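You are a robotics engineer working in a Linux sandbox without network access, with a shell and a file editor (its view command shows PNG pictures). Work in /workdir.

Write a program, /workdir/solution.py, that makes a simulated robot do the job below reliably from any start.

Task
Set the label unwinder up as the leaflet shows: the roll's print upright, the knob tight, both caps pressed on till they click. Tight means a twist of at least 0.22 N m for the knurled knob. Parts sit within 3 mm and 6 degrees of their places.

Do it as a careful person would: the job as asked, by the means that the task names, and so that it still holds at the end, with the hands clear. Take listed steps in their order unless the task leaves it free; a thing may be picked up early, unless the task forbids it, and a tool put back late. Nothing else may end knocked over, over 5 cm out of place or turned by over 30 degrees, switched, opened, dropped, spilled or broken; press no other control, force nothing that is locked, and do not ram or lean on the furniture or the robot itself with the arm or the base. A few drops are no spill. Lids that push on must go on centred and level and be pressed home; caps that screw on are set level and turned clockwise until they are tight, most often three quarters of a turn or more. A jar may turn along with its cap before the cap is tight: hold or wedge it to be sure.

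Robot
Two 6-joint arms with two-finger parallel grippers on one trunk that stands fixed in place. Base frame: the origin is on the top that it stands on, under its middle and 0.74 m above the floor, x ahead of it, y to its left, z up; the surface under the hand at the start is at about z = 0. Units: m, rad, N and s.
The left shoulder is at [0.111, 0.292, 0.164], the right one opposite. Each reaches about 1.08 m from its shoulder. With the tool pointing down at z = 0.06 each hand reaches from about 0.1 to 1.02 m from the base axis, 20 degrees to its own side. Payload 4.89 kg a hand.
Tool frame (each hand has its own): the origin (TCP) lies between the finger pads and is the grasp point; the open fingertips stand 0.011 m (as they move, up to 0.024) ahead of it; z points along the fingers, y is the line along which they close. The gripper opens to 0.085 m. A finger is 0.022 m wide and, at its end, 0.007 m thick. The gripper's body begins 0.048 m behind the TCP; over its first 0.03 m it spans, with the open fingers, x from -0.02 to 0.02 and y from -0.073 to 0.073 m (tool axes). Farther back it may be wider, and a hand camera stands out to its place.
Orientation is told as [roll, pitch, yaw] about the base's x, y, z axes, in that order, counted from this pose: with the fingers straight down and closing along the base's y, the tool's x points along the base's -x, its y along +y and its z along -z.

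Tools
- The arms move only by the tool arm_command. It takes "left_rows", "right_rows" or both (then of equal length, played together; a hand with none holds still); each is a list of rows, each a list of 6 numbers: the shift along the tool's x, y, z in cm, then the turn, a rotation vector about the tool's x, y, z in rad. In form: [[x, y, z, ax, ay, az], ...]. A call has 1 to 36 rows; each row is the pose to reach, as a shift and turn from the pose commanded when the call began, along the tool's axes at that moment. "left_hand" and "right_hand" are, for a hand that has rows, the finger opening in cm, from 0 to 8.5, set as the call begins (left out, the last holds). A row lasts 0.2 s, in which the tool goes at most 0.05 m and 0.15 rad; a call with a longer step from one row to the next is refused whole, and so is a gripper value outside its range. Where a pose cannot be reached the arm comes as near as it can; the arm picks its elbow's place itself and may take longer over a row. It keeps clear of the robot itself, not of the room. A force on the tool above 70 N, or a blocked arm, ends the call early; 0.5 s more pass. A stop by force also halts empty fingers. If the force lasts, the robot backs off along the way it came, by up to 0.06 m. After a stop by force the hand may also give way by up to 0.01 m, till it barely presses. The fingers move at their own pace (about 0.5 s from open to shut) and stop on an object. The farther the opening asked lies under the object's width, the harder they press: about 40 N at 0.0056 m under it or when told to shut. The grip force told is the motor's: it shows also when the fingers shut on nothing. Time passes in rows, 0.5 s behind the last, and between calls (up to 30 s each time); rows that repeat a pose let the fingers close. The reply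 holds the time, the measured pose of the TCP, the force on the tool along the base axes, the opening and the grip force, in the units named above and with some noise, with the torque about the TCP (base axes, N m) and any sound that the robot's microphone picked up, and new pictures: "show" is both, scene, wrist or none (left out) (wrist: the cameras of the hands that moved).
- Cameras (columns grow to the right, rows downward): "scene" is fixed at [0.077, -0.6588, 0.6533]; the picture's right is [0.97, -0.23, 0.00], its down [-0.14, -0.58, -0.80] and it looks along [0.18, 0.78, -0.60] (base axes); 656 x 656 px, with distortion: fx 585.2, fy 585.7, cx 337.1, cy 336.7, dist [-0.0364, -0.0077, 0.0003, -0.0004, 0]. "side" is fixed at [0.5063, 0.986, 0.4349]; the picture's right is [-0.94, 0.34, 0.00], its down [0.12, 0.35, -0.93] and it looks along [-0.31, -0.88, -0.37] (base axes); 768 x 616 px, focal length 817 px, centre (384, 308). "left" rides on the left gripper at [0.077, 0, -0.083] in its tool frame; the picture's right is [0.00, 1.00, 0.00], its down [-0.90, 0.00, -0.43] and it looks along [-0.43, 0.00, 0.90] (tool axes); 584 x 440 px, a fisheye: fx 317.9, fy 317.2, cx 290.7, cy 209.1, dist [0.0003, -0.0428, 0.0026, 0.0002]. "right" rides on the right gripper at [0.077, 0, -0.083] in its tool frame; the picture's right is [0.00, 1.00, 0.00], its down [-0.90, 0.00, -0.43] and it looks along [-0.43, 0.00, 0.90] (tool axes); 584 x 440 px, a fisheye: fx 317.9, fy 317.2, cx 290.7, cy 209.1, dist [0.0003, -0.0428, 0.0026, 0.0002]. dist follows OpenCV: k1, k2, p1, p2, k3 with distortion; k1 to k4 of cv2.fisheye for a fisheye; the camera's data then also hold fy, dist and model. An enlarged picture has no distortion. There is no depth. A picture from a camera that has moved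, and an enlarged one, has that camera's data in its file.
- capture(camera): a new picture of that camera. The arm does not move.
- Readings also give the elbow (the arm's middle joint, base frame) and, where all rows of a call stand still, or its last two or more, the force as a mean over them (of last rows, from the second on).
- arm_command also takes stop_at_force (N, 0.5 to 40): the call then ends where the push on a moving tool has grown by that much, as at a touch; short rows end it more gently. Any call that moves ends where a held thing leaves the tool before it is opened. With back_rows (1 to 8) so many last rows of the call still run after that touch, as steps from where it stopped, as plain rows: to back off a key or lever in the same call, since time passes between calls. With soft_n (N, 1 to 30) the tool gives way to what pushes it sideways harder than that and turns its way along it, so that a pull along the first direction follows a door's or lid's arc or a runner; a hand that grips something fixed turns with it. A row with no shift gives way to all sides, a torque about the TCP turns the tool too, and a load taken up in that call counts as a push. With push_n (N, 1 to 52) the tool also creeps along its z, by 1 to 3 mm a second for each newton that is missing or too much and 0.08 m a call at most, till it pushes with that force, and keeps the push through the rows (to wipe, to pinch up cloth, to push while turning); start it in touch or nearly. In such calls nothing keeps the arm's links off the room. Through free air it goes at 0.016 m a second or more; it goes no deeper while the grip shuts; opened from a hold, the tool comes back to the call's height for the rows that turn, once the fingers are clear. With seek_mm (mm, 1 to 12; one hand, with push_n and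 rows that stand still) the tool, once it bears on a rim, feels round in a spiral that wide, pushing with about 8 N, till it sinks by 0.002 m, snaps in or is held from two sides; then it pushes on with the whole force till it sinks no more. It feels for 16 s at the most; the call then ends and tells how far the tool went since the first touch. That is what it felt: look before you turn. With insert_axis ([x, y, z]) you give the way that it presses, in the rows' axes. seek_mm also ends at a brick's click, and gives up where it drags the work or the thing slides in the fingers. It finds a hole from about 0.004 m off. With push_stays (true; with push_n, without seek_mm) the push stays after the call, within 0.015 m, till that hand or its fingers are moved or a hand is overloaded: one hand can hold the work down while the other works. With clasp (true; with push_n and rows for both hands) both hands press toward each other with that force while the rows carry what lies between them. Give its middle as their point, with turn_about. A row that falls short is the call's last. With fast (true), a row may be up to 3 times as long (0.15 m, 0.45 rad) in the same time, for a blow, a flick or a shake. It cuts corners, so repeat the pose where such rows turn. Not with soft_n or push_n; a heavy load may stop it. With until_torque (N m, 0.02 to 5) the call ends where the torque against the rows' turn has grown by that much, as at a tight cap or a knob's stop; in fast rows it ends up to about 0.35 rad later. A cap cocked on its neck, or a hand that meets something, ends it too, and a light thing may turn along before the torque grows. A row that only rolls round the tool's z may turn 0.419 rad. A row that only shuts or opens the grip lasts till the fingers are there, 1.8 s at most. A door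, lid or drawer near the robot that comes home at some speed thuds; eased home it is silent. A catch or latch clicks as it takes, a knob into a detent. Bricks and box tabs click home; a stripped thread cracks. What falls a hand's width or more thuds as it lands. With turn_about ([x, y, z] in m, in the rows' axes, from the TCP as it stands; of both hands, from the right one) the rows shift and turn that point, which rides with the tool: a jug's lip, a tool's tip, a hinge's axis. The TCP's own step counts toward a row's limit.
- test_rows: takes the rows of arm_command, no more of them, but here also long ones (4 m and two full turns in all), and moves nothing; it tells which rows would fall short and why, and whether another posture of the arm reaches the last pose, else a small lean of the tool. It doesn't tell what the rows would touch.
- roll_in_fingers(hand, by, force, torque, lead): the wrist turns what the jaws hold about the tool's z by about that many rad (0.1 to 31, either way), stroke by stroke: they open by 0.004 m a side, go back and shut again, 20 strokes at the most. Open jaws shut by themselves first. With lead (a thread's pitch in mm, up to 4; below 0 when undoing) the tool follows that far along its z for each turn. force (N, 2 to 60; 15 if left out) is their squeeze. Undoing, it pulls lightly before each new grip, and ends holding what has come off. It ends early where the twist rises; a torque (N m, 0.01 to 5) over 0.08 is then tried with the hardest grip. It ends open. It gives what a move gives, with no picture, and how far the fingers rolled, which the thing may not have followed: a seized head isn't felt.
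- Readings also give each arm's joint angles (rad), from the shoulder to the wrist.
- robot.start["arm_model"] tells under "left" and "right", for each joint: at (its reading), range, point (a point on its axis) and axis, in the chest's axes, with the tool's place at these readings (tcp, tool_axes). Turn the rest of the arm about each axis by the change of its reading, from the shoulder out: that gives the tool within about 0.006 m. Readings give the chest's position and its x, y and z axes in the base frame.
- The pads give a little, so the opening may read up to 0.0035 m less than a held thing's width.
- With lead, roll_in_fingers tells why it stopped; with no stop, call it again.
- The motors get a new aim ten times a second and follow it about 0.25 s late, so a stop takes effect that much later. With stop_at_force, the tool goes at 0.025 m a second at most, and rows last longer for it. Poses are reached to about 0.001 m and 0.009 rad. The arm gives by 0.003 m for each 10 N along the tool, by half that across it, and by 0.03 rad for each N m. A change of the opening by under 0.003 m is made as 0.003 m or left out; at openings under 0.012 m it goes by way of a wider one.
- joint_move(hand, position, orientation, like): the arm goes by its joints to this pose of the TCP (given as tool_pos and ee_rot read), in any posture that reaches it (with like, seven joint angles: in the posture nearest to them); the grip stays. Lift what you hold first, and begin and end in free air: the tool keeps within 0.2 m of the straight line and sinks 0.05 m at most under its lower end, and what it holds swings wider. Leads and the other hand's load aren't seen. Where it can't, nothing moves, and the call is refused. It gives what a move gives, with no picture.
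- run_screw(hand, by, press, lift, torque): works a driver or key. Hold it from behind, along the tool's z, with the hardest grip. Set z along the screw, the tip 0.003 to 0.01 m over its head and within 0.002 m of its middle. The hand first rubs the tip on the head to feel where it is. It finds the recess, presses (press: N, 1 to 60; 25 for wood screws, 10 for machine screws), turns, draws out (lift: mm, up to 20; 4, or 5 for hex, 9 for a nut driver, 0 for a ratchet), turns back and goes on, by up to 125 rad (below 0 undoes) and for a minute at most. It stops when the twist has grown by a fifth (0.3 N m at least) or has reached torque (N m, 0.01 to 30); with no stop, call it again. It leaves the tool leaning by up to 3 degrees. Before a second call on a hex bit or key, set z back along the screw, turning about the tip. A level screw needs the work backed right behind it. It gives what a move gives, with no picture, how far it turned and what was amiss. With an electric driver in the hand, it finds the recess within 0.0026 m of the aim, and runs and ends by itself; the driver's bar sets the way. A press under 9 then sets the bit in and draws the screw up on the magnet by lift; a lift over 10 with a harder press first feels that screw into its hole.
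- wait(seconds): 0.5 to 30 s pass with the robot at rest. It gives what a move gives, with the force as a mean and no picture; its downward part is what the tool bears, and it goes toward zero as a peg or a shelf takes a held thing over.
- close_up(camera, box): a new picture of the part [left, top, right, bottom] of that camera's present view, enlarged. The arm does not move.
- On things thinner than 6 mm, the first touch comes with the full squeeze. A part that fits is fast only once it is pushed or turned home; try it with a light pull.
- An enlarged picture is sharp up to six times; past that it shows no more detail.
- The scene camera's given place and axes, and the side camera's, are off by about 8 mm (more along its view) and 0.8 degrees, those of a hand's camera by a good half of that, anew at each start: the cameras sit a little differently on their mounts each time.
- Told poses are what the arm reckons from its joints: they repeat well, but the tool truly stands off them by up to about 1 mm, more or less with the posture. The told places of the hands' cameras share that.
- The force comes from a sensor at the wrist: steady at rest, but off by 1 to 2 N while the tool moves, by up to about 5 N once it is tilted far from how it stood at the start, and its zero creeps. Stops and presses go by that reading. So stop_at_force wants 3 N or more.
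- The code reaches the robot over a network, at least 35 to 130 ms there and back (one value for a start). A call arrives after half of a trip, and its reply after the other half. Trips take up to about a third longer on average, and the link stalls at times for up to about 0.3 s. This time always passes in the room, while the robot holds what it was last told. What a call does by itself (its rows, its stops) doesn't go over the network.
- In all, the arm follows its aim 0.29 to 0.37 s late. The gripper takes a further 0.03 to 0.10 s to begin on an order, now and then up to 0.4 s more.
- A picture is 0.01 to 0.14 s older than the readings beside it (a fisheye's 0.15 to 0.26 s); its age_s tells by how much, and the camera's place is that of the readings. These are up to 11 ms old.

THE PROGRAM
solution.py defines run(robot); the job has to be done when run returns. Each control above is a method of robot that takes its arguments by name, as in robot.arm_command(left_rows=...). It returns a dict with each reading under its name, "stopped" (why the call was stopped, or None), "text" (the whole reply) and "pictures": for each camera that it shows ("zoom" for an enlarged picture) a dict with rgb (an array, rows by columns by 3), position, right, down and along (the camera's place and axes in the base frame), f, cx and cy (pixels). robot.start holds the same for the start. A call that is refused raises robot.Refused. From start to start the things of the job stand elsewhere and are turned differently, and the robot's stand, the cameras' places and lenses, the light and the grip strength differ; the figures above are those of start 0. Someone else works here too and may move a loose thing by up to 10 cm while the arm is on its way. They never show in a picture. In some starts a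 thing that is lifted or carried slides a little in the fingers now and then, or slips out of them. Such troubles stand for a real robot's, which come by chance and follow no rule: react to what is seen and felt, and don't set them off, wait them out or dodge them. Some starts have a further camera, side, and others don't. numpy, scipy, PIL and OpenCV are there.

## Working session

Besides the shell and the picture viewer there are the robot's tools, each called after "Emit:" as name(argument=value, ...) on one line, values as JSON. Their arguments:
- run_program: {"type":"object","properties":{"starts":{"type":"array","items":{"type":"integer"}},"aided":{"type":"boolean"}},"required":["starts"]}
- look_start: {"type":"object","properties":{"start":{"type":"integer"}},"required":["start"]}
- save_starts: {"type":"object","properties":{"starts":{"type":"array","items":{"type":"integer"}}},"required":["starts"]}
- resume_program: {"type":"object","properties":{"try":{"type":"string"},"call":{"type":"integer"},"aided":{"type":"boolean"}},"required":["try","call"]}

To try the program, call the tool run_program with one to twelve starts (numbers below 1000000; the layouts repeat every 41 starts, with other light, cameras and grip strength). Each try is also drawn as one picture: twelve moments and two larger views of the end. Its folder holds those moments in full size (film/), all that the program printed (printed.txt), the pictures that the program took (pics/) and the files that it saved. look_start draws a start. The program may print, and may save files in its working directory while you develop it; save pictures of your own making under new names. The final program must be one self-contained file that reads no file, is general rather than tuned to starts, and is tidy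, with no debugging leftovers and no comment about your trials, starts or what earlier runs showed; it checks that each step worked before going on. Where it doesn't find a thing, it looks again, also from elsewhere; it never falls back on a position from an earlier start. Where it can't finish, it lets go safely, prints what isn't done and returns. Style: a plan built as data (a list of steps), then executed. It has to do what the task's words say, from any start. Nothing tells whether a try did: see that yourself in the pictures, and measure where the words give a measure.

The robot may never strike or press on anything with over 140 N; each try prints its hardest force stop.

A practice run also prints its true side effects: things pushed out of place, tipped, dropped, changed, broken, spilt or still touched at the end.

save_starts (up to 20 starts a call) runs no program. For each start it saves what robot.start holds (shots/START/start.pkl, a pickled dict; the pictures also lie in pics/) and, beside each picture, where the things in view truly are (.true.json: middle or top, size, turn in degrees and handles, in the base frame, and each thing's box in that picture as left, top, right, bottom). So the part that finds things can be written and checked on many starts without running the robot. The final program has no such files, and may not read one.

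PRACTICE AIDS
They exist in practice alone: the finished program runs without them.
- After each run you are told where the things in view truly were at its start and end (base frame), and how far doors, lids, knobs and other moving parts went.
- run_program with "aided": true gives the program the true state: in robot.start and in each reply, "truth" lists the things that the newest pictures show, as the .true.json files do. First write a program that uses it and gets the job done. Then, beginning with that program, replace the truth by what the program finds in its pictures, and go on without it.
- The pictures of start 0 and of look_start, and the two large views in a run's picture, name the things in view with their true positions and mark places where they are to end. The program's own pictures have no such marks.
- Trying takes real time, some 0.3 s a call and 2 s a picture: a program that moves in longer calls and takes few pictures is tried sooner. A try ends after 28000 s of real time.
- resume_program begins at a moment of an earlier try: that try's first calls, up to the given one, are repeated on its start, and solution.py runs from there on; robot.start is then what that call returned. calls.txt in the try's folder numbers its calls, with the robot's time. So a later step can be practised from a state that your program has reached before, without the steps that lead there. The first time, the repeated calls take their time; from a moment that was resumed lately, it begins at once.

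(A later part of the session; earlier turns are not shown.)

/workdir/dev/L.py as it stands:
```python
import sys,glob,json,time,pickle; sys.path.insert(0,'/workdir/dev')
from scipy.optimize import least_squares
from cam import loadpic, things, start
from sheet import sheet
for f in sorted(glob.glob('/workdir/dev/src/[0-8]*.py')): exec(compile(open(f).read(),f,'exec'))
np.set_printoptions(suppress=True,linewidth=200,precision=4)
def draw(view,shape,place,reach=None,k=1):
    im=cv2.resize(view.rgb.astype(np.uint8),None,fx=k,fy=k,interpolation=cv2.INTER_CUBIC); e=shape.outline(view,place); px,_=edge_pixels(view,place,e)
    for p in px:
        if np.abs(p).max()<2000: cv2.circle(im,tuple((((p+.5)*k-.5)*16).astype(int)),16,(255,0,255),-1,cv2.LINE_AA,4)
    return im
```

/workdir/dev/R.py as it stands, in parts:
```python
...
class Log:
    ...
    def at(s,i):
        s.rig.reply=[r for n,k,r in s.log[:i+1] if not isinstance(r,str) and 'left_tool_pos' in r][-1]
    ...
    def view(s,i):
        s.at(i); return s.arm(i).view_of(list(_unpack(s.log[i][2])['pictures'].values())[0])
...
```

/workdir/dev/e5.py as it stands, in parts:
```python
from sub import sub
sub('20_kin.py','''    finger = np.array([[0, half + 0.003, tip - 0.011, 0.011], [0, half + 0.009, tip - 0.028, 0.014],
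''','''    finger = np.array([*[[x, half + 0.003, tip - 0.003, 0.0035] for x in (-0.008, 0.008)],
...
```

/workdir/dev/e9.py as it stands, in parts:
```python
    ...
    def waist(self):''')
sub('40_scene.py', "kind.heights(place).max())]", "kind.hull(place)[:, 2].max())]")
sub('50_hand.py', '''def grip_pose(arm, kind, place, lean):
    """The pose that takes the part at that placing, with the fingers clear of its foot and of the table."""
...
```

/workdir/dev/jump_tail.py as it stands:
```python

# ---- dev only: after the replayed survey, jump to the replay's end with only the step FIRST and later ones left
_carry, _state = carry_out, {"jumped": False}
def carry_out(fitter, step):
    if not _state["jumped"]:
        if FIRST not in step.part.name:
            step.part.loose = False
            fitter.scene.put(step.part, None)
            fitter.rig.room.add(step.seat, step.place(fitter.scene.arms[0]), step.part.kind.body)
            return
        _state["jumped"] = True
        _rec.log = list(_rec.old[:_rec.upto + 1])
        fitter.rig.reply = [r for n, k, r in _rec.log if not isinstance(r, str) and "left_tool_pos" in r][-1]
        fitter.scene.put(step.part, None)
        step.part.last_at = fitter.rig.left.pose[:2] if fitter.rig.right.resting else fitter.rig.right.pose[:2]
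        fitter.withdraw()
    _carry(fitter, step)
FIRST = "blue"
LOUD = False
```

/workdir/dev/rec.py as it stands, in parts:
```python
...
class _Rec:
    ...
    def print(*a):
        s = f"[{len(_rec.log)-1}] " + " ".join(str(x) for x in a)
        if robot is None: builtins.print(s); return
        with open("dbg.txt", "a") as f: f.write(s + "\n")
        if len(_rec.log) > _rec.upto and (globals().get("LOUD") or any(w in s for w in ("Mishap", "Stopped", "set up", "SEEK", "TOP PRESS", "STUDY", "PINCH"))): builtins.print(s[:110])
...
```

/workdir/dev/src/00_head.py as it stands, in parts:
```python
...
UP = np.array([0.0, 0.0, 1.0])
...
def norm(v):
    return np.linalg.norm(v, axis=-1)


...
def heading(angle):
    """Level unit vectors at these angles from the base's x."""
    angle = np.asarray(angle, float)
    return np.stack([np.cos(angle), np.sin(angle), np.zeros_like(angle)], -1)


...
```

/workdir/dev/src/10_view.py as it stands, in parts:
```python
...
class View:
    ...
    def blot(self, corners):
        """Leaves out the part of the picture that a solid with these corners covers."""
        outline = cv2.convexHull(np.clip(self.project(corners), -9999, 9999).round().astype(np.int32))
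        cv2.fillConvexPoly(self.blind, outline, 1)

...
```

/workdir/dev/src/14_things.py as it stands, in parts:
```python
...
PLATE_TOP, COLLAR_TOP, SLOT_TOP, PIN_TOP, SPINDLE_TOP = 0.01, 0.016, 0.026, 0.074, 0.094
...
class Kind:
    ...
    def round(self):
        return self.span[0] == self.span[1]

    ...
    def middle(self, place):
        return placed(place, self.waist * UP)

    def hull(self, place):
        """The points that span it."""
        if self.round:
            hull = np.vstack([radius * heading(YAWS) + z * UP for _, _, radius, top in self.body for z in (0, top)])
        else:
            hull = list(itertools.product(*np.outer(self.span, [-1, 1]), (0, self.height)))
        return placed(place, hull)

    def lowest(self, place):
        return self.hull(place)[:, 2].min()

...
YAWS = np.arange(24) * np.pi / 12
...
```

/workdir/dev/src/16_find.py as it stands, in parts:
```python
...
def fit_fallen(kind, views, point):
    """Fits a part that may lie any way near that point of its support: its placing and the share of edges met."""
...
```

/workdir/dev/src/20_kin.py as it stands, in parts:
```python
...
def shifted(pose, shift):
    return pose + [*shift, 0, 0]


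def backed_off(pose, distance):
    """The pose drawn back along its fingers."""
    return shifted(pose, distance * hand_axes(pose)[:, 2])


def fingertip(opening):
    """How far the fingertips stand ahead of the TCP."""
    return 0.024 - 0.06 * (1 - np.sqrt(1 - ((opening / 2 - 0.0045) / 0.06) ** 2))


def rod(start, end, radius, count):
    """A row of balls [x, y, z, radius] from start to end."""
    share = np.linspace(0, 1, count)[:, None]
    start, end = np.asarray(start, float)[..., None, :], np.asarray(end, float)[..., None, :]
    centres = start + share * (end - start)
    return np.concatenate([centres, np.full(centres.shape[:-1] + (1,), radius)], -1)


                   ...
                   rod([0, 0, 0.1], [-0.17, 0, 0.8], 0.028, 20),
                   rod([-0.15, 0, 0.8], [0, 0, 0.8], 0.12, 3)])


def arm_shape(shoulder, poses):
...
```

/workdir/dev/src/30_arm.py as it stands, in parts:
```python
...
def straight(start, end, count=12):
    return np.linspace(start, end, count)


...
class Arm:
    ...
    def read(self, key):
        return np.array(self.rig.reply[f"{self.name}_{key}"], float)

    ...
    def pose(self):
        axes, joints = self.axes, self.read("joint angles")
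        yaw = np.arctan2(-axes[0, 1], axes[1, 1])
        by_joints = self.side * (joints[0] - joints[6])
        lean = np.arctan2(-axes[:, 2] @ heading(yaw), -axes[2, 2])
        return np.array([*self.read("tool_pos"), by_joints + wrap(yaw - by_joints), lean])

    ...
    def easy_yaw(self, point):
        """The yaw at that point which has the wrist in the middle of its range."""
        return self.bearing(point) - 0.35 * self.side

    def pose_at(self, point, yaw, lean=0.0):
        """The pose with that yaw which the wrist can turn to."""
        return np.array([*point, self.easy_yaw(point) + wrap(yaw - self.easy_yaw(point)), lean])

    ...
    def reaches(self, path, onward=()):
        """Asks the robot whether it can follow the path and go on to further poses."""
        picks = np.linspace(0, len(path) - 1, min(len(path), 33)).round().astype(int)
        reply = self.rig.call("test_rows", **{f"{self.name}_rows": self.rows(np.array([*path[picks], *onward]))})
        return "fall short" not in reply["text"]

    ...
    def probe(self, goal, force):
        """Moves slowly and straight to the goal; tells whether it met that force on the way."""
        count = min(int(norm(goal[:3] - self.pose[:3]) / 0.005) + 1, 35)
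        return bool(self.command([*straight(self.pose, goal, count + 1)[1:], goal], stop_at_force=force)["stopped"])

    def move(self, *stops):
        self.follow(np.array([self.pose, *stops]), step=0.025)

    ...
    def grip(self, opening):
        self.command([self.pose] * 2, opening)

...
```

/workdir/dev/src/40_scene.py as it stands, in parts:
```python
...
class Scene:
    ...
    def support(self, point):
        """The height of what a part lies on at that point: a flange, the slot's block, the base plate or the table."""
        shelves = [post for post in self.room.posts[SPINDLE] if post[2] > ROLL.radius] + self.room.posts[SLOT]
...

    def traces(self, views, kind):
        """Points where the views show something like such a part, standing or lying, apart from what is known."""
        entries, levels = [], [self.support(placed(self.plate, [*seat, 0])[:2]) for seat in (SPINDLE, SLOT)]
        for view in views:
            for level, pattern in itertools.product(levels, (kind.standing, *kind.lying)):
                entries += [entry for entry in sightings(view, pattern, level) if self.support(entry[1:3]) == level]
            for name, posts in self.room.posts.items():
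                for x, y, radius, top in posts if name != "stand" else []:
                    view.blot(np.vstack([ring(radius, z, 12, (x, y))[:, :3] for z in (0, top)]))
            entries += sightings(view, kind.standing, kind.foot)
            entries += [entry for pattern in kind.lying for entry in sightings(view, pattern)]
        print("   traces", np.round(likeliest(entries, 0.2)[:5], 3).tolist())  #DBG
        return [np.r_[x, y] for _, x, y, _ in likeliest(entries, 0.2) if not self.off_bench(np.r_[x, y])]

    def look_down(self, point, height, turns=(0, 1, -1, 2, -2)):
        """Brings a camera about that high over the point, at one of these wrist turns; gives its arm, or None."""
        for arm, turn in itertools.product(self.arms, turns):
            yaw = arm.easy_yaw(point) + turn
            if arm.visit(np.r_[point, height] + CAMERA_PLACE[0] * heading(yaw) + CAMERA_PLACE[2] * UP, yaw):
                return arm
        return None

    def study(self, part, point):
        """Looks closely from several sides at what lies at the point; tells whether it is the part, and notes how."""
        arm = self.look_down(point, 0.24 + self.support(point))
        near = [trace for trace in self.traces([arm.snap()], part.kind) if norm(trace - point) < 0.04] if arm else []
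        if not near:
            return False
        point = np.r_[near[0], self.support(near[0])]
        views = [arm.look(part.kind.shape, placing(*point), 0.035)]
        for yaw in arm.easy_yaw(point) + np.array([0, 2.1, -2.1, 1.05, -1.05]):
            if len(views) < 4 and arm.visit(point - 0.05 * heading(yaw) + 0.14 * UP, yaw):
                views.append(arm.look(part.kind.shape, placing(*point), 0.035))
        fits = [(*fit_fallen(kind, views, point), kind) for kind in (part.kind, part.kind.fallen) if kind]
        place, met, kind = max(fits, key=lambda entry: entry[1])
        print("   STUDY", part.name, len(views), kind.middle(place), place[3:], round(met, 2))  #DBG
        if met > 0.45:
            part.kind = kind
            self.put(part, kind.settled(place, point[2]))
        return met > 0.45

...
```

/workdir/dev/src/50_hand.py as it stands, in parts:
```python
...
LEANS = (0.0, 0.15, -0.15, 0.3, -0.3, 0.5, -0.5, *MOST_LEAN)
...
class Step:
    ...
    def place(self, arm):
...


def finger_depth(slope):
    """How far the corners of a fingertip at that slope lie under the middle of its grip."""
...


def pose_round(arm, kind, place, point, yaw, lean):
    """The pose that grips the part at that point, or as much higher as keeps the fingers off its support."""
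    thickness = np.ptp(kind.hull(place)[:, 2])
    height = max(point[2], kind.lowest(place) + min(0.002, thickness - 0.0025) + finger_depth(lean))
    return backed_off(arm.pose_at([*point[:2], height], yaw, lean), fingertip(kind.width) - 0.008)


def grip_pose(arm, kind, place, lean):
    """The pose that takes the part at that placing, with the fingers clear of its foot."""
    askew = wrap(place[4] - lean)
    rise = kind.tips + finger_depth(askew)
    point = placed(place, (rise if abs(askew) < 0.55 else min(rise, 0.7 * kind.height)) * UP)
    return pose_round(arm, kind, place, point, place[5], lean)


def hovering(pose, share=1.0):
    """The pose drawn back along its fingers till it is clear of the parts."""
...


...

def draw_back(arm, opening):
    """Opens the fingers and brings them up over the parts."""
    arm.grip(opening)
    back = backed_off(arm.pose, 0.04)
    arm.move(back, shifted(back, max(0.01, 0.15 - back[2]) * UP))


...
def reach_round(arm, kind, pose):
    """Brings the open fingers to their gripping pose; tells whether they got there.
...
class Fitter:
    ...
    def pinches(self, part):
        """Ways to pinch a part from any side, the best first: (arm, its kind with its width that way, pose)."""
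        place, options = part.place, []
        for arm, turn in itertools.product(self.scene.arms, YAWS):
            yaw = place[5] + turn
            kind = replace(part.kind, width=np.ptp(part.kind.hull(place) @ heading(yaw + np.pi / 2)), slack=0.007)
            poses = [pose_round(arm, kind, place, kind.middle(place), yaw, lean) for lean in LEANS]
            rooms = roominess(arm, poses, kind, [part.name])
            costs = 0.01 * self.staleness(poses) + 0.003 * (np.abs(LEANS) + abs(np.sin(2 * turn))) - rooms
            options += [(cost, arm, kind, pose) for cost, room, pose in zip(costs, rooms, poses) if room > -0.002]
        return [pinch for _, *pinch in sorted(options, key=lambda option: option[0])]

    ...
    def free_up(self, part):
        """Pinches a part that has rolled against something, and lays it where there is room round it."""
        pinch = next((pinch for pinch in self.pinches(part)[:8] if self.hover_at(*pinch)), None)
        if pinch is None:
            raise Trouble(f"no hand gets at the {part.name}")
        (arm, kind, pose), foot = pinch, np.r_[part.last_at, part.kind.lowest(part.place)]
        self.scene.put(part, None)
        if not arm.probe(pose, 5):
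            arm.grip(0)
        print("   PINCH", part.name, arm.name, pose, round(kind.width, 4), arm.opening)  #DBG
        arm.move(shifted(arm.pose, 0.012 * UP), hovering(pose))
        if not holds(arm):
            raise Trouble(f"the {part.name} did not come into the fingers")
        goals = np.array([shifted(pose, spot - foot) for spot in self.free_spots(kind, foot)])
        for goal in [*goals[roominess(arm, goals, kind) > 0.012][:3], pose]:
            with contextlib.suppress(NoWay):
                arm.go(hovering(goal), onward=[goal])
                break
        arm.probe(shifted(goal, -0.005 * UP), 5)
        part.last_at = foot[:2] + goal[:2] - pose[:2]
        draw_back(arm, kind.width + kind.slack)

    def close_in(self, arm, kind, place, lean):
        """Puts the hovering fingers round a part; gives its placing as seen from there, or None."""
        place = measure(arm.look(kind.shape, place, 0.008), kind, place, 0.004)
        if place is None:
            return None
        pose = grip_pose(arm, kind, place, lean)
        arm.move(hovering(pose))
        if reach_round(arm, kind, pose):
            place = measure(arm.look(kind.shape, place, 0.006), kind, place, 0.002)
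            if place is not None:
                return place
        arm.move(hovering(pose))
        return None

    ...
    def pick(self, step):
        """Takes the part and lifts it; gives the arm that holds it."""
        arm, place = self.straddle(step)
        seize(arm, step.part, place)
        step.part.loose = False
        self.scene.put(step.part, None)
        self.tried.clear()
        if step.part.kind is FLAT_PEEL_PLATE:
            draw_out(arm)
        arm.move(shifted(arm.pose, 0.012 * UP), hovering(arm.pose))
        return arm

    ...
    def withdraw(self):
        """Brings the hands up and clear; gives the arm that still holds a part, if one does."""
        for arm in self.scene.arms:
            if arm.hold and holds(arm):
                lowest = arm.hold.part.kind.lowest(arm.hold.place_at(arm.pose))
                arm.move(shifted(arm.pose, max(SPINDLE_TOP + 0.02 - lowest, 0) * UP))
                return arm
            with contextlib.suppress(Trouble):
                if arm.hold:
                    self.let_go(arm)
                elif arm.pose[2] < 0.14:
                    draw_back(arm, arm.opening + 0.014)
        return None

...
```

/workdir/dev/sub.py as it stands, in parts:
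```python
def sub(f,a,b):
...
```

View /workdir/dev/o.png

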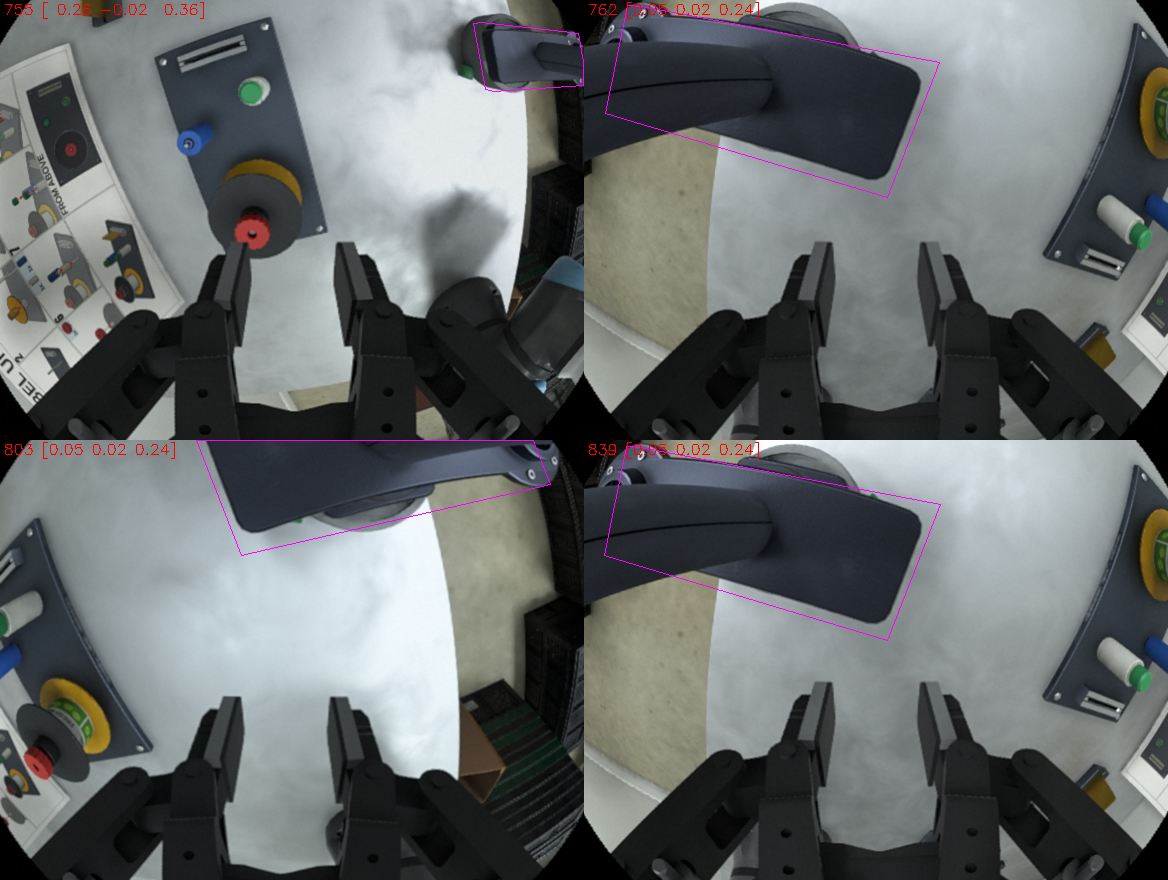

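```bash
cd /workdir/dev; cat > e10.py <<'EOF'
from sub import sub
sub('20_kin.py', '''                   rod([-0.15, 0, 0.8], [0, 0, 0.8], 0.12, 3)])
''', '''                   rod([-0.15, 0, 0.8], [0, 0, 0.8], 0.12, 3)])
TRUNK_BAR = list(itertools.product((-0.1, 0.075), (-0.032, 0.032), (0.085, 0.1)))       # it stands out over the table
''')
sub('40_scene.py', '''        for arm, turn in itertools.product(self.arms, turns):
            yaw = arm.easy_yaw(point) + turn
''', '''        point = point * max(1, 0.15 / norm(point))      # to see under the trunk's bar
        for arm, turn in itertools.product(self.arms, turns):
            yaw = arm.easy_yaw(point) + turn
''')
sub('40_scene.py', '''        fits = [(*fit_fallen(''', '''        for view in views:
            view.blot(TRUNK_BAR)
        fits = [(*fit_fallen(''')
EOF
python3 e10.py; sed -i "s/^FIRST = .*/FIRST = \"blue roller's cap\"/" jump_tail.py; cat src/90_run.py jump_tail.py > exp_jump.py; ./build.sh dev/exp_jump.py 042_start2 747; sed -n 744,749p ../runs/042_start2/calls.txt
```

```text
744 1635.9 s test_rows
745 1639.3 s arm_command
746 1640.4 s arm_command
747 1642.5 s wait
748 1643.5 s arm_command
749 1645.4 s arm_command
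```

Emit:
resume_program(try="042_start2", call=747)

```text
start 2: the program ran to its end; ended at 2297 s after 320 calls; force stops 0; side effects: reel cap is still touched; picture: runs/043_start2/film.png
truly, at the start (base frame, m): hub flange middle [0.136, 0.043, 0.025], turned 170.0 degrees; basil label roll middle [0.219, 0.259, 0.023], turned -48.0 degrees; cover flange middle [0.569, 0.384, 0.009], turned -36.0 degrees; guide roller middle [0.283, -0.134, 0.025], turned -5.0 degrees; guide roller middle [0.358, -0.166, 0.025], turned 85.0 degrees; peel plate middle [0.449, -0.189, 0.036], turned -98.0 degrees; knurled knob middle [0.323, 0.326, 0.009], turned -65.0 degrees; retaining cap middle [0.443, -0.068, 0.008], turned 102.0 degrees; retaining cap middle [0.467, 0.02, 0.008], turned -24.0 degrees; leaflet middle [0.609, 0.053, 0.133], turned -88.0 degrees; plate stand middle [0.449, -0.189, 0.008], turned -98.0 degrees; thick roller middle [0.31, -0.342, 0.03], turned -90.0 degrees
truly, at the end (base frame, m): hub flange middle [0.335, 0.121, 0.041], turned 170.0 degrees; basil label roll middle [0.335, 0.121, 0.042], turned -62.0 degrees; cover flange middle [0.336, 0.12, 0.075], turned -81.0 degrees; guide roller middle [0.375, 0.025, 0.041], turned 61.0 degrees; guide roller middle [0.3, -0.005, 0.041], turned 100.0 degrees; peel plate middle [0.449, -0.189, 0.036], turned -98.0 degrees; knurled knob middle [0.335, 0.12, 0.092], turned -1.0 degrees; retaining cap middle [0.3, -0.005, 0.075], turned 131.0 degrees; retaining cap middle [0.055, 0.021, 0.014], turned 138.0 degrees; plate stand middle [0.449, -0.189, 0.008], turned -98.0 degrees; thick roller middle [0.31, -0.342, 0.03], turned -90.0 degrees
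[773]    STUDY blue roller's cap 4 [0.0531 0.0218 0.0098] [0.0114 1.5598 4.2832] 0.5
[783]    PINCH blue roller's cap right [0.0642 0.0259 0.0228 0.3561 0.87  ] 0.0255 0.0237
[784] Mishap: the right arm fell short of its pose.
[852]    STUDY blue roller's cap 4 [0.0565 0.0193 0.0104] [0.0016 1.5602 3.9968] 0.53
[874] Mishap: no hand gets at the blue roller's cap.
[941]    STUDY blue roller's cap 4 [0.0566 0.0193 0.0104] [0.0029 1.5639 3.9918] 0.52
[963] Mishap: no hand gets at the blue roller's cap.
[1030]    STUDY blue roller's cap 4 [0.0564 0.0191 0.01  ] [0.0018 1.5612 3.9935] 0.55
[1057] Mishap: the right arm fell short of its pose.
[1058] Mishap: the right arm fell short of its pose.
[1059] Mishap: the right arm fell short of its pose.
[1060] Mishap: the right arm fell short of its pose.
[1061] Mishap: the right arm fell short of its pose.
[1061] Stopped: the blue roller's cap could not be fitted. Not done: blue roller's cap, peel plate.
```

```bash
cd /workdir/dev; sed -n '/^\[773\]/,$p' ../runs/043_start2/dbg.txt | cut -c1-200; cat > o1.py <<'EOF'
from R import *
L=Log('043_start2')
for i in [*range(776,790),*range(1046,len(L.log))]:
    n,k,r=L.log[i]
    if isinstance(r,str): print(i,n,r); continue
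    L.at(i); a=L.arm(i)
    t=r['text']; t=' | '.join(l for l in t.split('\n') if not l.startswith(('left_','right_','time','chest')))
    print(i,n,a.name,a.pose.round(4),a.opening,t[:260])
EOF
python3 o1.py
```

```text
[773]    STUDY blue roller's cap 4 [0.0531 0.0218 0.0098] [0.0114 1.5598 4.2832] 0.5
[783]    PINCH blue roller's cap right [0.0642 0.0259 0.0228 0.3561 0.87  ] 0.0255 0.0237
[784] Mishap: the right arm fell short of its pose.
[796]    traces [[0.7, 0.056, 0.02, 0.88]]
[799]    traces []
[837]    traces [[0.715, 0.065, 0.029, 0.0], [0.375, 0.116, 1.0, 3.12], [0.327, 0.123, 0.963, 0.0], [0.341, 0.113, 1.056, 0.08], [0.293, 0.119, 1.038, 3.12]]
[841]    traces [[0.687, 0.057, 0.02, 0.0]]
[852]    STUDY blue roller's cap 4 [0.0565 0.0193 0.0104] [0.0016 1.5602 3.9968] 0.53
[874] Mishap: no hand gets at the blue roller's cap.
[885]    traces [[0.687, 0.057, 0.021, 0.72]]
[888]    traces []
[926]    traces [[0.759, 0.066, 0.027, 0.0], [0.359, 0.132, 0.75, 0.0], [0.353, 0.11, 0.996, 0.08], [0.313, 0.111, 1.066, 2.64], [0.287, 0.12, 0.918, 3.04]]
[930]    traces [[0.703, 0.06, 0.019, 0.0]]
[941]    STUDY blue roller's cap 4 [0.0566 0.0193 0.0104] [0.0029 1.5639 3.9918] 0.52
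[963] Mishap: no hand gets at the blue roller's cap.
[974]    traces [[0.701, 0.056, 0.021, 0.72]]
[977]    traces []
[1015]    traces [[0.731, 0.057, 0.02, 0.0], [0.307, 0.114, 1.033, 3.04], [0.305, 0.111, 0.926, 3.04], [0.305, 0.119, 1.013, 0.08], [0.244, 0.123, 0.907, 1.6]]
[1019]    traces [[0.695, 0.058, 0.022, 0.0]]
[1030]    STUDY blue roller's cap 4 [0.0564 0.0191 0.01  ] [0.0018 1.5612 3.9935] 0.55
[1050] blue roller's cap right [0.0669 0.0311 0.0257 0.8519 0.87  ] [ 0.     -1.5708  0.8519]
[1051]    measure [0.0614 0.0266 0.8248] 0.55
[1054]    measure [0.061  0.026  0.8604] 0.66
[1055]    closed 0.02 40.0
[1056]    measure [0.0596 0.0267 0.816 ] 0.69
[1057] Mishap: the right arm fell short of its pose.
[1058] Mishap: the right arm fell short of its pose.
[1059] Mishap: the right arm fell short of its pose.
[1060] Mishap: the right arm fell short of its pose.
[1061] Mishap: the right arm fell short of its pose.
[1061] Stopped: the blue roller's cap could not be fitted. Not done: blue roller's cap, peel plate.
776 arm_command left [ 0.3663  0.3227  0.4998 -0.3     0.007 ] 0.0456 left joints allow a turn about the tool's z of: [2.618, -3.491]
777 test_rows left [ 0.3663  0.3227  0.4998 -0.3     0.007 ] 0.0456 every row is in reach
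778 arm_command left [-0.0866  0.6483  0.6772  1.997   0.003 ] 0.0456 left joints allow a turn about the tool's z of: [2.269, -3.665]
779 test_rows right [-0.0861 -0.646   0.6824 -1.995  -0.007 ] 0.0316 every row is in reach
780 arm_command right [ 0.4504 -0.4745  0.3536 -0.65    0.497 ] 0.0316 right joints allow a turn about the tool's z of: [2.793, -3.142]
781 arm_command right [0.1616 0.0615 0.1073 0.3521 0.869 ] 0.0316 right joints allow a turn about the tool's z of: [2.618, -3.316]
782 arm_command right [0.0647 0.0267 0.0236 0.3555 0.869 ] 0.0316 right joints allow a turn about the tool's z of: [0.175, -0.175]
783 arm_command right [0.0654 0.0271 0.0241 0.358  0.869 ] 0.0237 right joints allow a turn about the tool's z of: [0.175, -0.175]
784 arm_command right [0.0647 0.027  0.027  0.358  0.869 ] 0.0237 right hand out of reach, approached as far as the arm can: row 2 (row 2: the arm would meet the robot's body; short by 0.019 m and 0.0 rad) | right joints allow a turn about the tool's z of: [0.0, 0.0]
785 arm_command right [0.0646 0.0271 0.0278 0.358  0.869 ] 0.0384 right joints allow a turn about the tool's z of: [0.0, 0.0]
786 arm_command right [0.0934 0.0368 0.1495 0.358  0.867 ] 0.0384 right joints allow a turn about the tool's z of: [2.618, -3.316]
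787 test_rows right [0.0934 0.0368 0.1495 0.358  0.867 ] 0.0384 every row is in reach
788 arm_command right [ 0.1769  0.1237  0.2772  1.054  -0.003 ] 0.0384 right joints allow a turn about the tool's z of: [2.967, -2.967]
789 capture right [ 0.1769  0.1237  0.2772  1.054  -0.003 ] 0.0384 taken
1046 test_rows right [-0.0867 -0.6465  0.6805 -1.996   0.003 ] 0.0412 right hand would fall short: row 34 (row 34: the arm would meet the robot's body; short by 0.023 m and 0.0 rad; no clear posture reaches the last pose from here)
1047 arm_command right [-0.0869 -0.6465  0.6805 -1.996   0.003 ] 0.0412 right joints allow a turn about the tool's z of: [3.665, -2.269]
1048 test_rows right [-0.0869 -0.6465  0.6805 -1.996   0.003 ] 0.0412 every row is in reach
1049 arm_command right [ 0.4797 -0.4555  0.3498 -0.3501  0.506 ] 0.0412 right joints allow a turn about the tool's z of: [2.967, -2.967]
1050 arm_command right [0.1358 0.1076 0.1092 0.8486 0.866 ] 0.0412 right joints allow a turn about the tool's z of: [2.793, -3.142]
1051 close_up right [0.1358 0.1076 0.1092 0.8486 0.866 ] 0.0412 6.85 times; it has an f, cx and cy of its own
1052 arm_command right [0.1355 0.106  0.1113 0.829  0.871 ] 0.0412 right joints allow a turn about the tool's z of: [2.793, -3.142]
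1053 arm_command right [0.066  0.033  0.0255 0.82   0.872 ] 0.0412 right joints allow a turn about the tool's z of: [0.524, 0.0]
1054 close_up right [0.066  0.033  0.0255 0.82   0.872 ] 0.0412 6.85 times; it has an f, cx and cy of its own
1055 arm_command right [0.066  0.033  0.0254 0.82   0.872 ] 0.02 right joints allow a turn about the tool's z of: [0.524, 0.0]
1056 close_up right [0.066  0.033  0.0254 0.82   0.872 ] 0.02 5.03 times; it has an f, cx and cy of its own
1057 arm_command right [0.0659 0.033  0.0278 0.82   0.872 ] 0.02 right hand out of reach, approached as far as the arm can: row 1 (row 1: the arm would meet the robot's body; short by 0.006 m and 0.0 rad) | right joints allow a turn about the tool's z of: [0.524, 0.0]
1058 arm_command right [0.0659 0.033  0.0277 0.82   0.872 ] 0.02 right hand out of reach, approached as far as the arm can: row 1 (row 1: the arm would meet the robot's body; short by 0.007 m and 0.0 rad) | right joints allow a turn about the tool's z of: [0.524, 0.0]
1059 arm_command right [0.0659 0.033  0.0277 0.82   0.872 ] 0.02 right hand out of reach, approached as far as the arm can: row 1 (row 1: the arm would meet the robot's body; short by 0.007 m and 0.0 rad) | right joints allow a turn about the tool's z of: [0.524, 0.0]
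1060 arm_command right [0.0659 0.033  0.0277 0.82   0.872 ] 0.02 right hand out of reach, approached as far as the arm can: row 1 (row 1: the arm would meet the robot's body; short by 0.007 m and 0.0 rad) | right joints allow a turn about the tool's z of: [0.524, 0.0]
1061 arm_command right [0.0659 0.033  0.0277 0.82   0.872 ] 0.02 right hand out of reach, approached as far as the arm can: row 1 (row 1: the arm would meet the robot's body; short by 0.007 m and 0.0 rad) | right joints allow a turn about the tool's z of: [0.524, 0.0]
1062 arm_command right [0.0659 0.033  0.0277 0.82   0.872 ] 0.02 right hand out of reach, approached as far as the arm can: row 1 (row 1: the arm would meet the robot's body; short by 0.007 m and 0.0 rad) | right joints allow a turn about the tool's z of: [0.524, 0.0]
1063 test_rows right [0.0659 0.033  0.0277 0.82   0.872 ] 0.02 right hand would fall short: row 2, 3, 4, 5, 6, 7, 8, 9, 10, 11, 12, 13, 14, 15, 16, 17, 18, 19, 20, 21, 22, 23, 24, 25, 26, 27, 28, 29, 30, 31, 32, 33 (row 2: the arm would meet the robot's body; short by 0.019 m and 0.017 rad; another posture of the arm reac
1064 test_rows right [0.0659 0.033  0.0277 0.82   0.872 ] 0.02 right hand would fall short: row 2, 3, 4, 5, 6, 7, 8, 9, 10, 11, 12, 13, 14, 15, 16, 17, 18, 19, 20, 21, 22, 23, 24, 25, 26, 27, 28, 29, 30, 31, 32, 33 (row 2: the arm would meet the robot's body; short by 0.045 m and 0.0 rad; another posture of the arm reache
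1065 test_rows right [0.0659 0.033  0.0277 0.82   0.872 ] 0.02 right hand would fall short: row 2, 3, 4, 5, 6, 7, 8, 9, 10, 11, 12, 13, 14, 15, 16, 17, 18, 19, 20, 21, 22, 23, 24, 25, 26, 27, 28, 29, 30, 31, 32, 33 (row 2: the arm would meet the robot's body; short by 0.04 m and 0.017 rad; another posture of the arm reach
1066 test_rows right [0.0659 0.033  0.0277 0.82   0.872 ] 0.02 right hand would fall short: row 2, 3, 4, 5, 6, 7, 8, 9, 10, 11, 12, 13, 14, 15, 16, 17, 18, 19, 20, 21, 22, 23, 24, 25, 26, 27, 28, 29, 30, 31, 32, 33 (row 2: the arm would meet the robot's body; short by 0.02 m and 0.017 rad; another posture of the arm reach
1067 test_rows right [0.0659 0.033  0.0277 0.82   0.872 ] 0.02 right hand would fall short: row 2, 3, 4, 5, 6, 7, 8, 9, 10, 11, 12, 13, 14, 15, 16, 17, 18, 19, 20, 21, 22, 23, 24, 25, 26, 27, 28, 29, 30, 31, 32, 33 (row 2: the arm would meet the robot's body; short by 0.043 m and 0.0 rad; another posture of the arm reache
```

View /workdir/runs/043_start2/film.png

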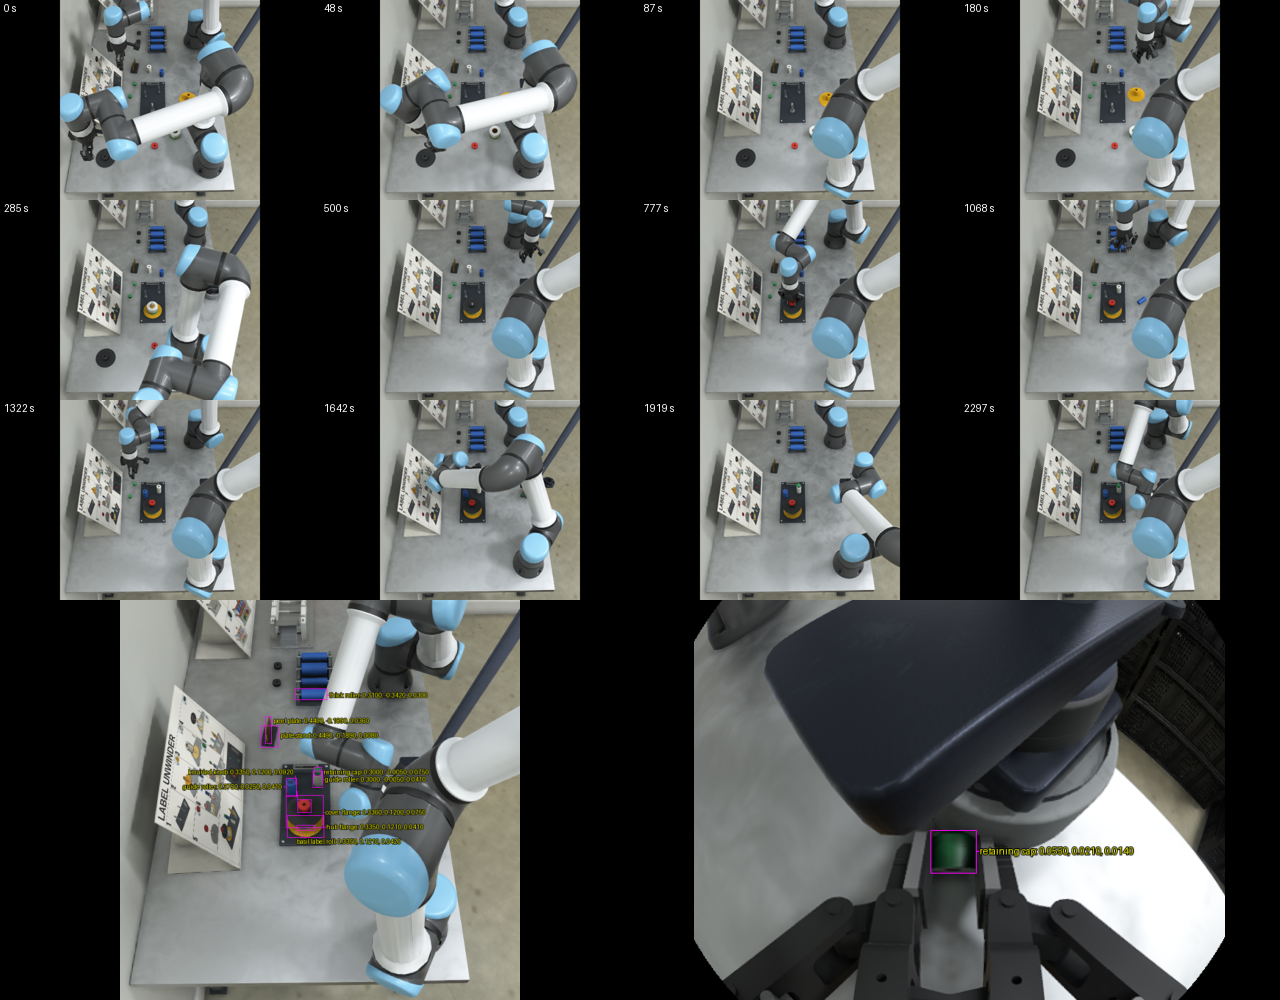

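```bash
cd /workdir/dev; cat > e11.py <<'EOF'
from sub import sub
sub('50_hand.py', '''def draw_back(arm, opening):''', '''def raised(arm, height):
    """The hand's pose that much higher: straight up or, with the robot's own body over it, along its fingers."""
    pose = shifted(arm.pose, height * UP)
    return pose if arm.reaches(straight(arm.pose, pose)) else backed_off(arm.pose, height / np.cos(pose[4]))


def draw_back(arm, opening):''')
sub('50_hand.py', "arm.move(shifted(arm.pose, 0.012 * UP), hovering(pose))", "arm.move(raised(arm, 0.012), hovering(pose))")
sub('50_hand.py', "arm.move(shifted(arm.pose, 0.012 * UP), hovering(arm.pose))", "arm.move(raised(arm, 0.012), hovering(arm.pose))")
sub('50_hand.py', "arm.move(shifted(arm.pose, max(SPINDLE_TOP + 0.02 - lowest, 0) * UP))", "arm.move(raised(arm, max(SPINDLE_TOP + 0.02 - lowest, 0)))")
sub('50_hand.py', "self.pinches(part)[:8]", "self.pinches(part)[:30]")
EOF
python3 e11.py; cat src/90_run.py jump_tail.py > exp_jump.py; ./build.sh dev/exp_jump.py 042_start2 747
```

```text
(no output)
```

Emit:
resume_program(try="042_start2", call=747)

```text
start 2: the program ran to its end; ended at 2349 s after 310 calls; force stops 0; side effects: none; picture: runs/044_start2/film.png
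truly, at the start (base frame, m): hub flange middle [0.136, 0.043, 0.025], turned 170.0 degrees; basil label roll middle [0.219, 0.259, 0.023], turned -48.0 degrees; cover flange middle [0.569, 0.384, 0.009], turned -36.0 degrees; guide roller middle [0.283, -0.134, 0.025], turned -5.0 degrees; guide roller middle [0.358, -0.166, 0.025], turned 85.0 degrees; peel plate middle [0.449, -0.189, 0.036], turned -98.0 degrees; knurled knob middle [0.323, 0.326, 0.009], turned -65.0 degrees; retaining cap middle [0.443, -0.068, 0.008], turned 102.0 degrees; retaining cap middle [0.467, 0.02, 0.008], turned -24.0 degrees; leaflet middle [0.609, 0.053, 0.133], turned -88.0 degrees; plate stand middle [0.449, -0.189, 0.008], turned -98.0 degrees; thick roller middle [0.31, -0.342, 0.03], turned -90.0 degrees
truly, at the end (base frame, m): hub flange middle [0.335, 0.121, 0.041], turned 170.0 degrees; basil label roll middle [0.335, 0.121, 0.042], turned -62.0 degrees; cover flange middle [0.336, 0.12, 0.075], turned -81.0 degrees; guide roller middle [0.375, 0.025, 0.041], turned 61.0 degrees; guide roller middle [0.3, -0.005, 0.041], turned 100.0 degrees; peel plate middle [0.335, -0.057, 0.04], turned 180.0 degrees; knurled knob middle [0.335, 0.12, 0.092], turned -1.0 degrees; retaining cap middle [0.3, -0.005, 0.075], turned 131.0 degrees; retaining cap middle [0.375, 0.025, 0.075], turned -158.0 degrees
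[773]    STUDY blue roller's cap 4 [0.0531 0.0219 0.0097] [0.0355 1.5629 4.2824] 0.57
[782]    PINCH blue roller's cap right [0.0642 0.026  0.0228 0.3551 0.87  ] 0.0255 0.0316
[784] Mishap: the blue roller's cap did not come into the fingers.
[852]    STUDY blue roller's cap 4 [0.0531 0.022  0.0102] [-0.0034  1.5394  4.3068] 0.45
[857]    PINCH blue roller's cap left [ 0.0623  0.0257  0.0243 -2.7617 -0.7   ] 0.0255 0.0328
[859] Mishap: the blue roller's cap did not come into the fingers.
[885]    STUDY blue roller's cap 4 [0.0533 0.0221 0.0097] [0.0253 1.5594 4.2862] 0.51
[895]    PINCH blue roller's cap right [ 0.0626  0.0256  0.0243  3.5005 -0.7   ] 0.0255 0.0237
[926]    STUDY blue roller's cap 4 [0.1217 0.1769 0.0106] [-0.0147  1.5546  4.3037] 0.84
[969]    STUDY blue roller's cap 4 [0.1191 0.1753 0.0101] [0.0103 1.5378 4.7041] 0.58
[1013]    STUDY blue roller's cap 4 [0.1193 0.117  0.0085] [-0.0003 -0.0082  0.2699] 0.71
[1053] The label unwinder is set up.
```

```bash
cd /workdir/dev; cat > o1.py <<'EOF'
from R import *
L=Log('044_start2')
for i in [781,782,856,857,893,894,895,896,897]:
    n,k,r=L.log[i]
    L.at(i); a=L.arm(i)
    t=r['text']; t=' | '.join(l for l in t.split('\n') if not l.startswith(('left_','right_','time','chest')))
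    print(i,n,a.name,a.pose.round(4),a.opening,a.read('contact_force'),t[:200])
EOF
python3 o1.py;  sed -n '/^\[926\]/,$p' ../runs/044_start2/dbg.txt | cut -c1-200
```

```text
781 arm_command right [0.1578 0.0606 0.109  0.354  0.869 ] 0.0316 [ 1.3 -2.2  0.4] right joints allow a turn about the tool's z of: [2.618, -3.316]
782 arm_command right [0.065  0.0263 0.0236 0.354  0.869 ] 0.0316 [ 1.5 -2.1  1.6] right joints allow a turn about the tool's z of: [0.175, -0.175] | stopped in row 28 (right hand): the force on the tool changed by as much as was asked; the commanded pose now lies on the row's line,
856 arm_command left [ 0.1293  0.0522  0.1092 -2.7597 -0.7   ] 0.0328 [-0.7 -0.4 -1.8] left joints allow a turn about the tool's z of: [0.698, -5.236]
857 arm_command left [ 0.0628  0.0263  0.025  -2.768  -0.7   ] 0.0328 [-0.6 -0.8 -0.9] left joints allow a turn about the tool's z of: [0.175, -0.175] | stopped in row 24 (left hand): the force on the tool changed by as much as was asked; the commanded pose now lies on the row's line, a
893 arm_command right [ 0.1282  0.0489  0.1073  3.5024 -0.694 ] 0.0328 [ 1.2 -1.8  0.4] right joints allow a turn about the tool's z of: [5.585, -0.349]
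894 arm_command right [ 0.0624  0.0258  0.025   3.5032 -0.702 ] 0.0328 [ 0.7 -1.2  1.5] right joints allow a turn about the tool's z of: [0.175, -0.175]
895 arm_command right [ 0.0627  0.0259  0.0255  3.5032 -0.703 ] 0.0237 [ 0.  -2.5  5.3] right joints allow a turn about the tool's z of: [0.175, -0.175]
896 test_rows right [ 0.0627  0.0259  0.0255  3.5032 -0.703 ] 0.0237 [ 0.  -2.5  5.3] right hand would fall short: row 8, 9, 10, 11, 12 (row 8: the arm would meet the robot's body; short by 0.004 m and 0.0 rad; no clear posture reaches the last pose from here; it does with the tool tur
897 arm_command right [ 0.1299  0.0502  0.1084  3.5032 -0.702 ] 0.0237 [ 0.2 -1.9  0.4] right joints allow a turn about the tool's z of: [5.585, -0.349]
[926]    STUDY blue roller's cap 4 [0.1217 0.1769 0.0106] [-0.0147  1.5546  4.3037] 0.84
[929] blue roller's cap right [0.1204 0.1739 0.0257 1.1624 0.    ] [ 0.     -1.5708  1.1624]
[930]    measure [0.1247 0.1842 1.1684] 0.83
[933]    measure [0.1245 0.1842 1.1683] 0.8
[934]    closed 0.0196 35.4
[935]    measure [0.1239 0.1846 1.1868] 0.76
[941]    hold [ 0.1  0.  -0.2] -0.1 0.1 [0.76 0.85] 
[943]    set down [ 0.12    0.1834  0.01    0.     -1.5708  1.5708] -0.0002999999999999982
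[955]    traces [[0.814, 0.12, 0.176, 1.6]]
[958]    traces [[0.844, 0.119, 0.175, 1.6]]
[969]    STUDY blue roller's cap 4 [0.1191 0.1753 0.0101] [0.0103 1.5378 4.7041] 0.58
[973] blue roller's cap right [ 0.119   0.1645  0.0281  1.5621 -0.5   ] [ 0.     -1.5708  1.5621]
[974]    measure [0.1189 0.184  1.5769] 0.95
[977]    measure [0.1193 0.1837 1.5769] 0.91
[978]    closed 0.0196 40.3
[979]    measure [0.1177 0.1839 1.576 ] 0.93
[985]    hold [-0.6  0.  -0. ] 0.0 0.6 [0.93 0.95] 
[987]    set down [ 0.1208  0.1168  0.002   0.     -0.2048  1.0472] -0.0002874046710923152
[999]    traces [[0.982, 0.12, 0.117, 0.0]]
[1002]    traces [[0.977, 0.12, 0.117, 0.0]]
[1013]    STUDY blue roller's cap 4 [0.1193 0.117  0.0085] [-0.0003 -0.0082  0.2699] 0.71
[1017] blue roller's cap right [0.1193 0.117  0.0267 1.8039 0.    ] [0.     0.     1.8039]
[1018]    measure [0.119  0.1169 1.8039] 0.99
[1021]    measure [0.1191 0.1168 1.8039] 0.85
[1022]    closed 0.0196 39.8
[1023]    measure [0.1194 0.1169 1.805 ] 0.87
[1028]    hold [0.1 0.  0. ] -0.1 0.1 [0.87 0.9 ] 
[1030]    lower True 0.4 snap
[1033]    at seat [-0.3 -0.1  1.3  1.8  1.3  0. ] 0.81
[1036] peel plate right [ 0.4485 -0.1843  0.0619  1.44    0.    ] [0.   0.   1.44]
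[1038]    measure [ 0.4485 -0.1889  1.4358] 0.79
[1041]    measure [ 0.4488 -0.1888  1.4352] 0.86
[1042]    closed 0.0028 34.5
[1043]    measure [ 0.4486 -0.1889  1.4293] 0.64
[1048]    hold [-1.   0.   0.1] 0.0 1.1 [0.65 0.73] SLID
[1050]    lower True 0.3 None
[1053]    at seat [-1.1  0.5  3.1  3.9 10.2  0. ] 0.78
[1053] The label unwinder is set up.
```

```bash
cd /workdir/dev; cat > e12.py <<'EOF'
from sub import sub
sub('50_hand.py', '''def pose_round(arm, kind, place, point, yaw, lean):
    """The pose that grips the part at that point, or as much higher as keeps the fingers off its support."""
    thickness = np.ptp(kind.hull(place)[:, 2])
    height = max(point[2], kind.lowest(place) + min(0.002, thickness - 0.0025) + finger_depth(lean))
    return backed_off(arm.pose_at([*point[:2], height], yaw, lean), fingertip(kind.width) - 0.008)
''', '''def pose_round(arm, hull, width, point, yaw, lean):
    """The pose that grips a part with that hull and width at the point, or as much higher as clears its support."""
    least = hull[:, 2].min() + min(0.002, np.ptp(hull[:, 2]) - 0.0025) + finger_depth(lean)
    return backed_off(arm.pose_at([*point[:2], max(point[2], least)], yaw, lean), fingertip(width) - 0.008)
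''')
sub('50_hand.py', "return pose_round(arm, kind, place, point, place[5], lean)", "return pose_round(arm, kind.hull(place), kind.width, point, place[5], lean)")
sub('50_hand.py', '''        place, options = part.place, []
        for arm, turn in itertools.product(self.scene.arms, YAWS):
            yaw = place[5] + turn
            kind = replace(part.kind, width=np.ptp(part.kind.hull(place) @ heading(yaw + np.pi / 2)), slack=0.007)
            poses = [pose_round(arm, kind, place, kind.middle(place), yaw, lean) for lean in LEANS]
''', '''        hull, middle, options = part.kind.hull(part.place), part.kind.middle(part.place), []
        for arm, turn in itertools.product(self.scene.arms, YAWS):
            yaw = part.place[5] + turn
            kind = replace(part.kind, width=np.ptp(hull @ heading(yaw + np.pi / 2)), slack=0.007)
            poses = [pose_round(arm, hull, kind.width, middle, yaw, lean) for lean in LEANS]
''')
sub('50_hand.py', '''        if not arm.probe(pose, 5):
            arm.grip(0)
''', '''        if reach_round(arm, kind, pose):
            arm.grip(0)
''')
EOF
python3 e12.py; cat src/90_run.py jump_tail.py > exp_jump.py; ./build.sh dev/exp_jump.py 042_start2 747; sed -n '/def hull/,/def resting/p' src/14_things.py
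```

```text
    def hull(self, place):
        """The points that span it."""
        if self.round:
            hull = np.vstack([radius * heading(YAWS) + z * UP for _, _, radius, top in self.body for z in (0, top)])
        else:
            hull = list(itertools.product(*np.outer(self.span, [-1, 1]), (0, self.height)))
        return placed(place, hull)

    def lowest(self, place):
        return self.hull(place)[:, 2].min()

    def resting(self, point, tilt, yaw):
```

Emit:
resume_program(try="042_start2", call=747)

```text
start 2: the program ran to its end; ended at 2098 s after 197 calls; force stops 0; side effects: none; picture: runs/045_start2/film.png
truly, at the start (base frame, m): hub flange middle [0.136, 0.043, 0.025], turned 170.0 degrees; basil label roll middle [0.219, 0.259, 0.023], turned -48.0 degrees; cover flange middle [0.569, 0.384, 0.009], turned -36.0 degrees; guide roller middle [0.283, -0.134, 0.025], turned -5.0 degrees; guide roller middle [0.358, -0.166, 0.025], turned 85.0 degrees; peel plate middle [0.449, -0.189, 0.036], turned -98.0 degrees; knurled knob middle [0.323, 0.326, 0.009], turned -65.0 degrees; retaining cap middle [0.443, -0.068, 0.008], turned 102.0 degrees; retaining cap middle [0.467, 0.02, 0.008], turned -24.0 degrees; leaflet middle [0.609, 0.053, 0.133], turned -88.0 degrees; plate stand middle [0.449, -0.189, 0.008], turned -98.0 degrees; thick roller middle [0.31, -0.342, 0.03], turned -90.0 degrees
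truly, at the end (base frame, m): hub flange middle [0.335, 0.121, 0.041], turned 170.0 degrees; basil label roll middle [0.335, 0.121, 0.042], turned -62.0 degrees; cover flange middle [0.336, 0.12, 0.075], turned -81.0 degrees; guide roller middle [0.375, 0.025, 0.041], turned 61.0 degrees; guide roller middle [0.3, -0.005, 0.041], turned 100.0 degrees; peel plate middle [0.334, -0.057, 0.04], turned 180.0 degrees; knurled knob middle [0.335, 0.12, 0.092], turned -1.0 degrees; retaining cap middle [0.3, -0.005, 0.075], turned 131.0 degrees; retaining cap middle [0.375, 0.025, 0.075], turned 119.0 degrees
[773]    STUDY blue roller's cap 4 [0.0531 0.0218 0.0096] [0.0384 1.5625 4.2828] 0.53
[783]    PINCH blue roller's cap right [0.0641 0.0259 0.0255 0.3555 0.87  ] 0.0255 0.0237
[814]    STUDY blue roller's cap 4 [ 0.1206 -0.0015  0.0104] [-0.0414  1.5768  4.3007] 0.73
[857]    STUDY blue roller's cap 4 [0.1495 0.056  0.0102] [0.0045 1.5626 2.3807] 0.69
[901]    STUDY blue roller's cap 4 [0.1201 0.145  0.0085] [-0.0146  0.0035  1.3134] 0.83
[940] The label unwinder is set up.
```

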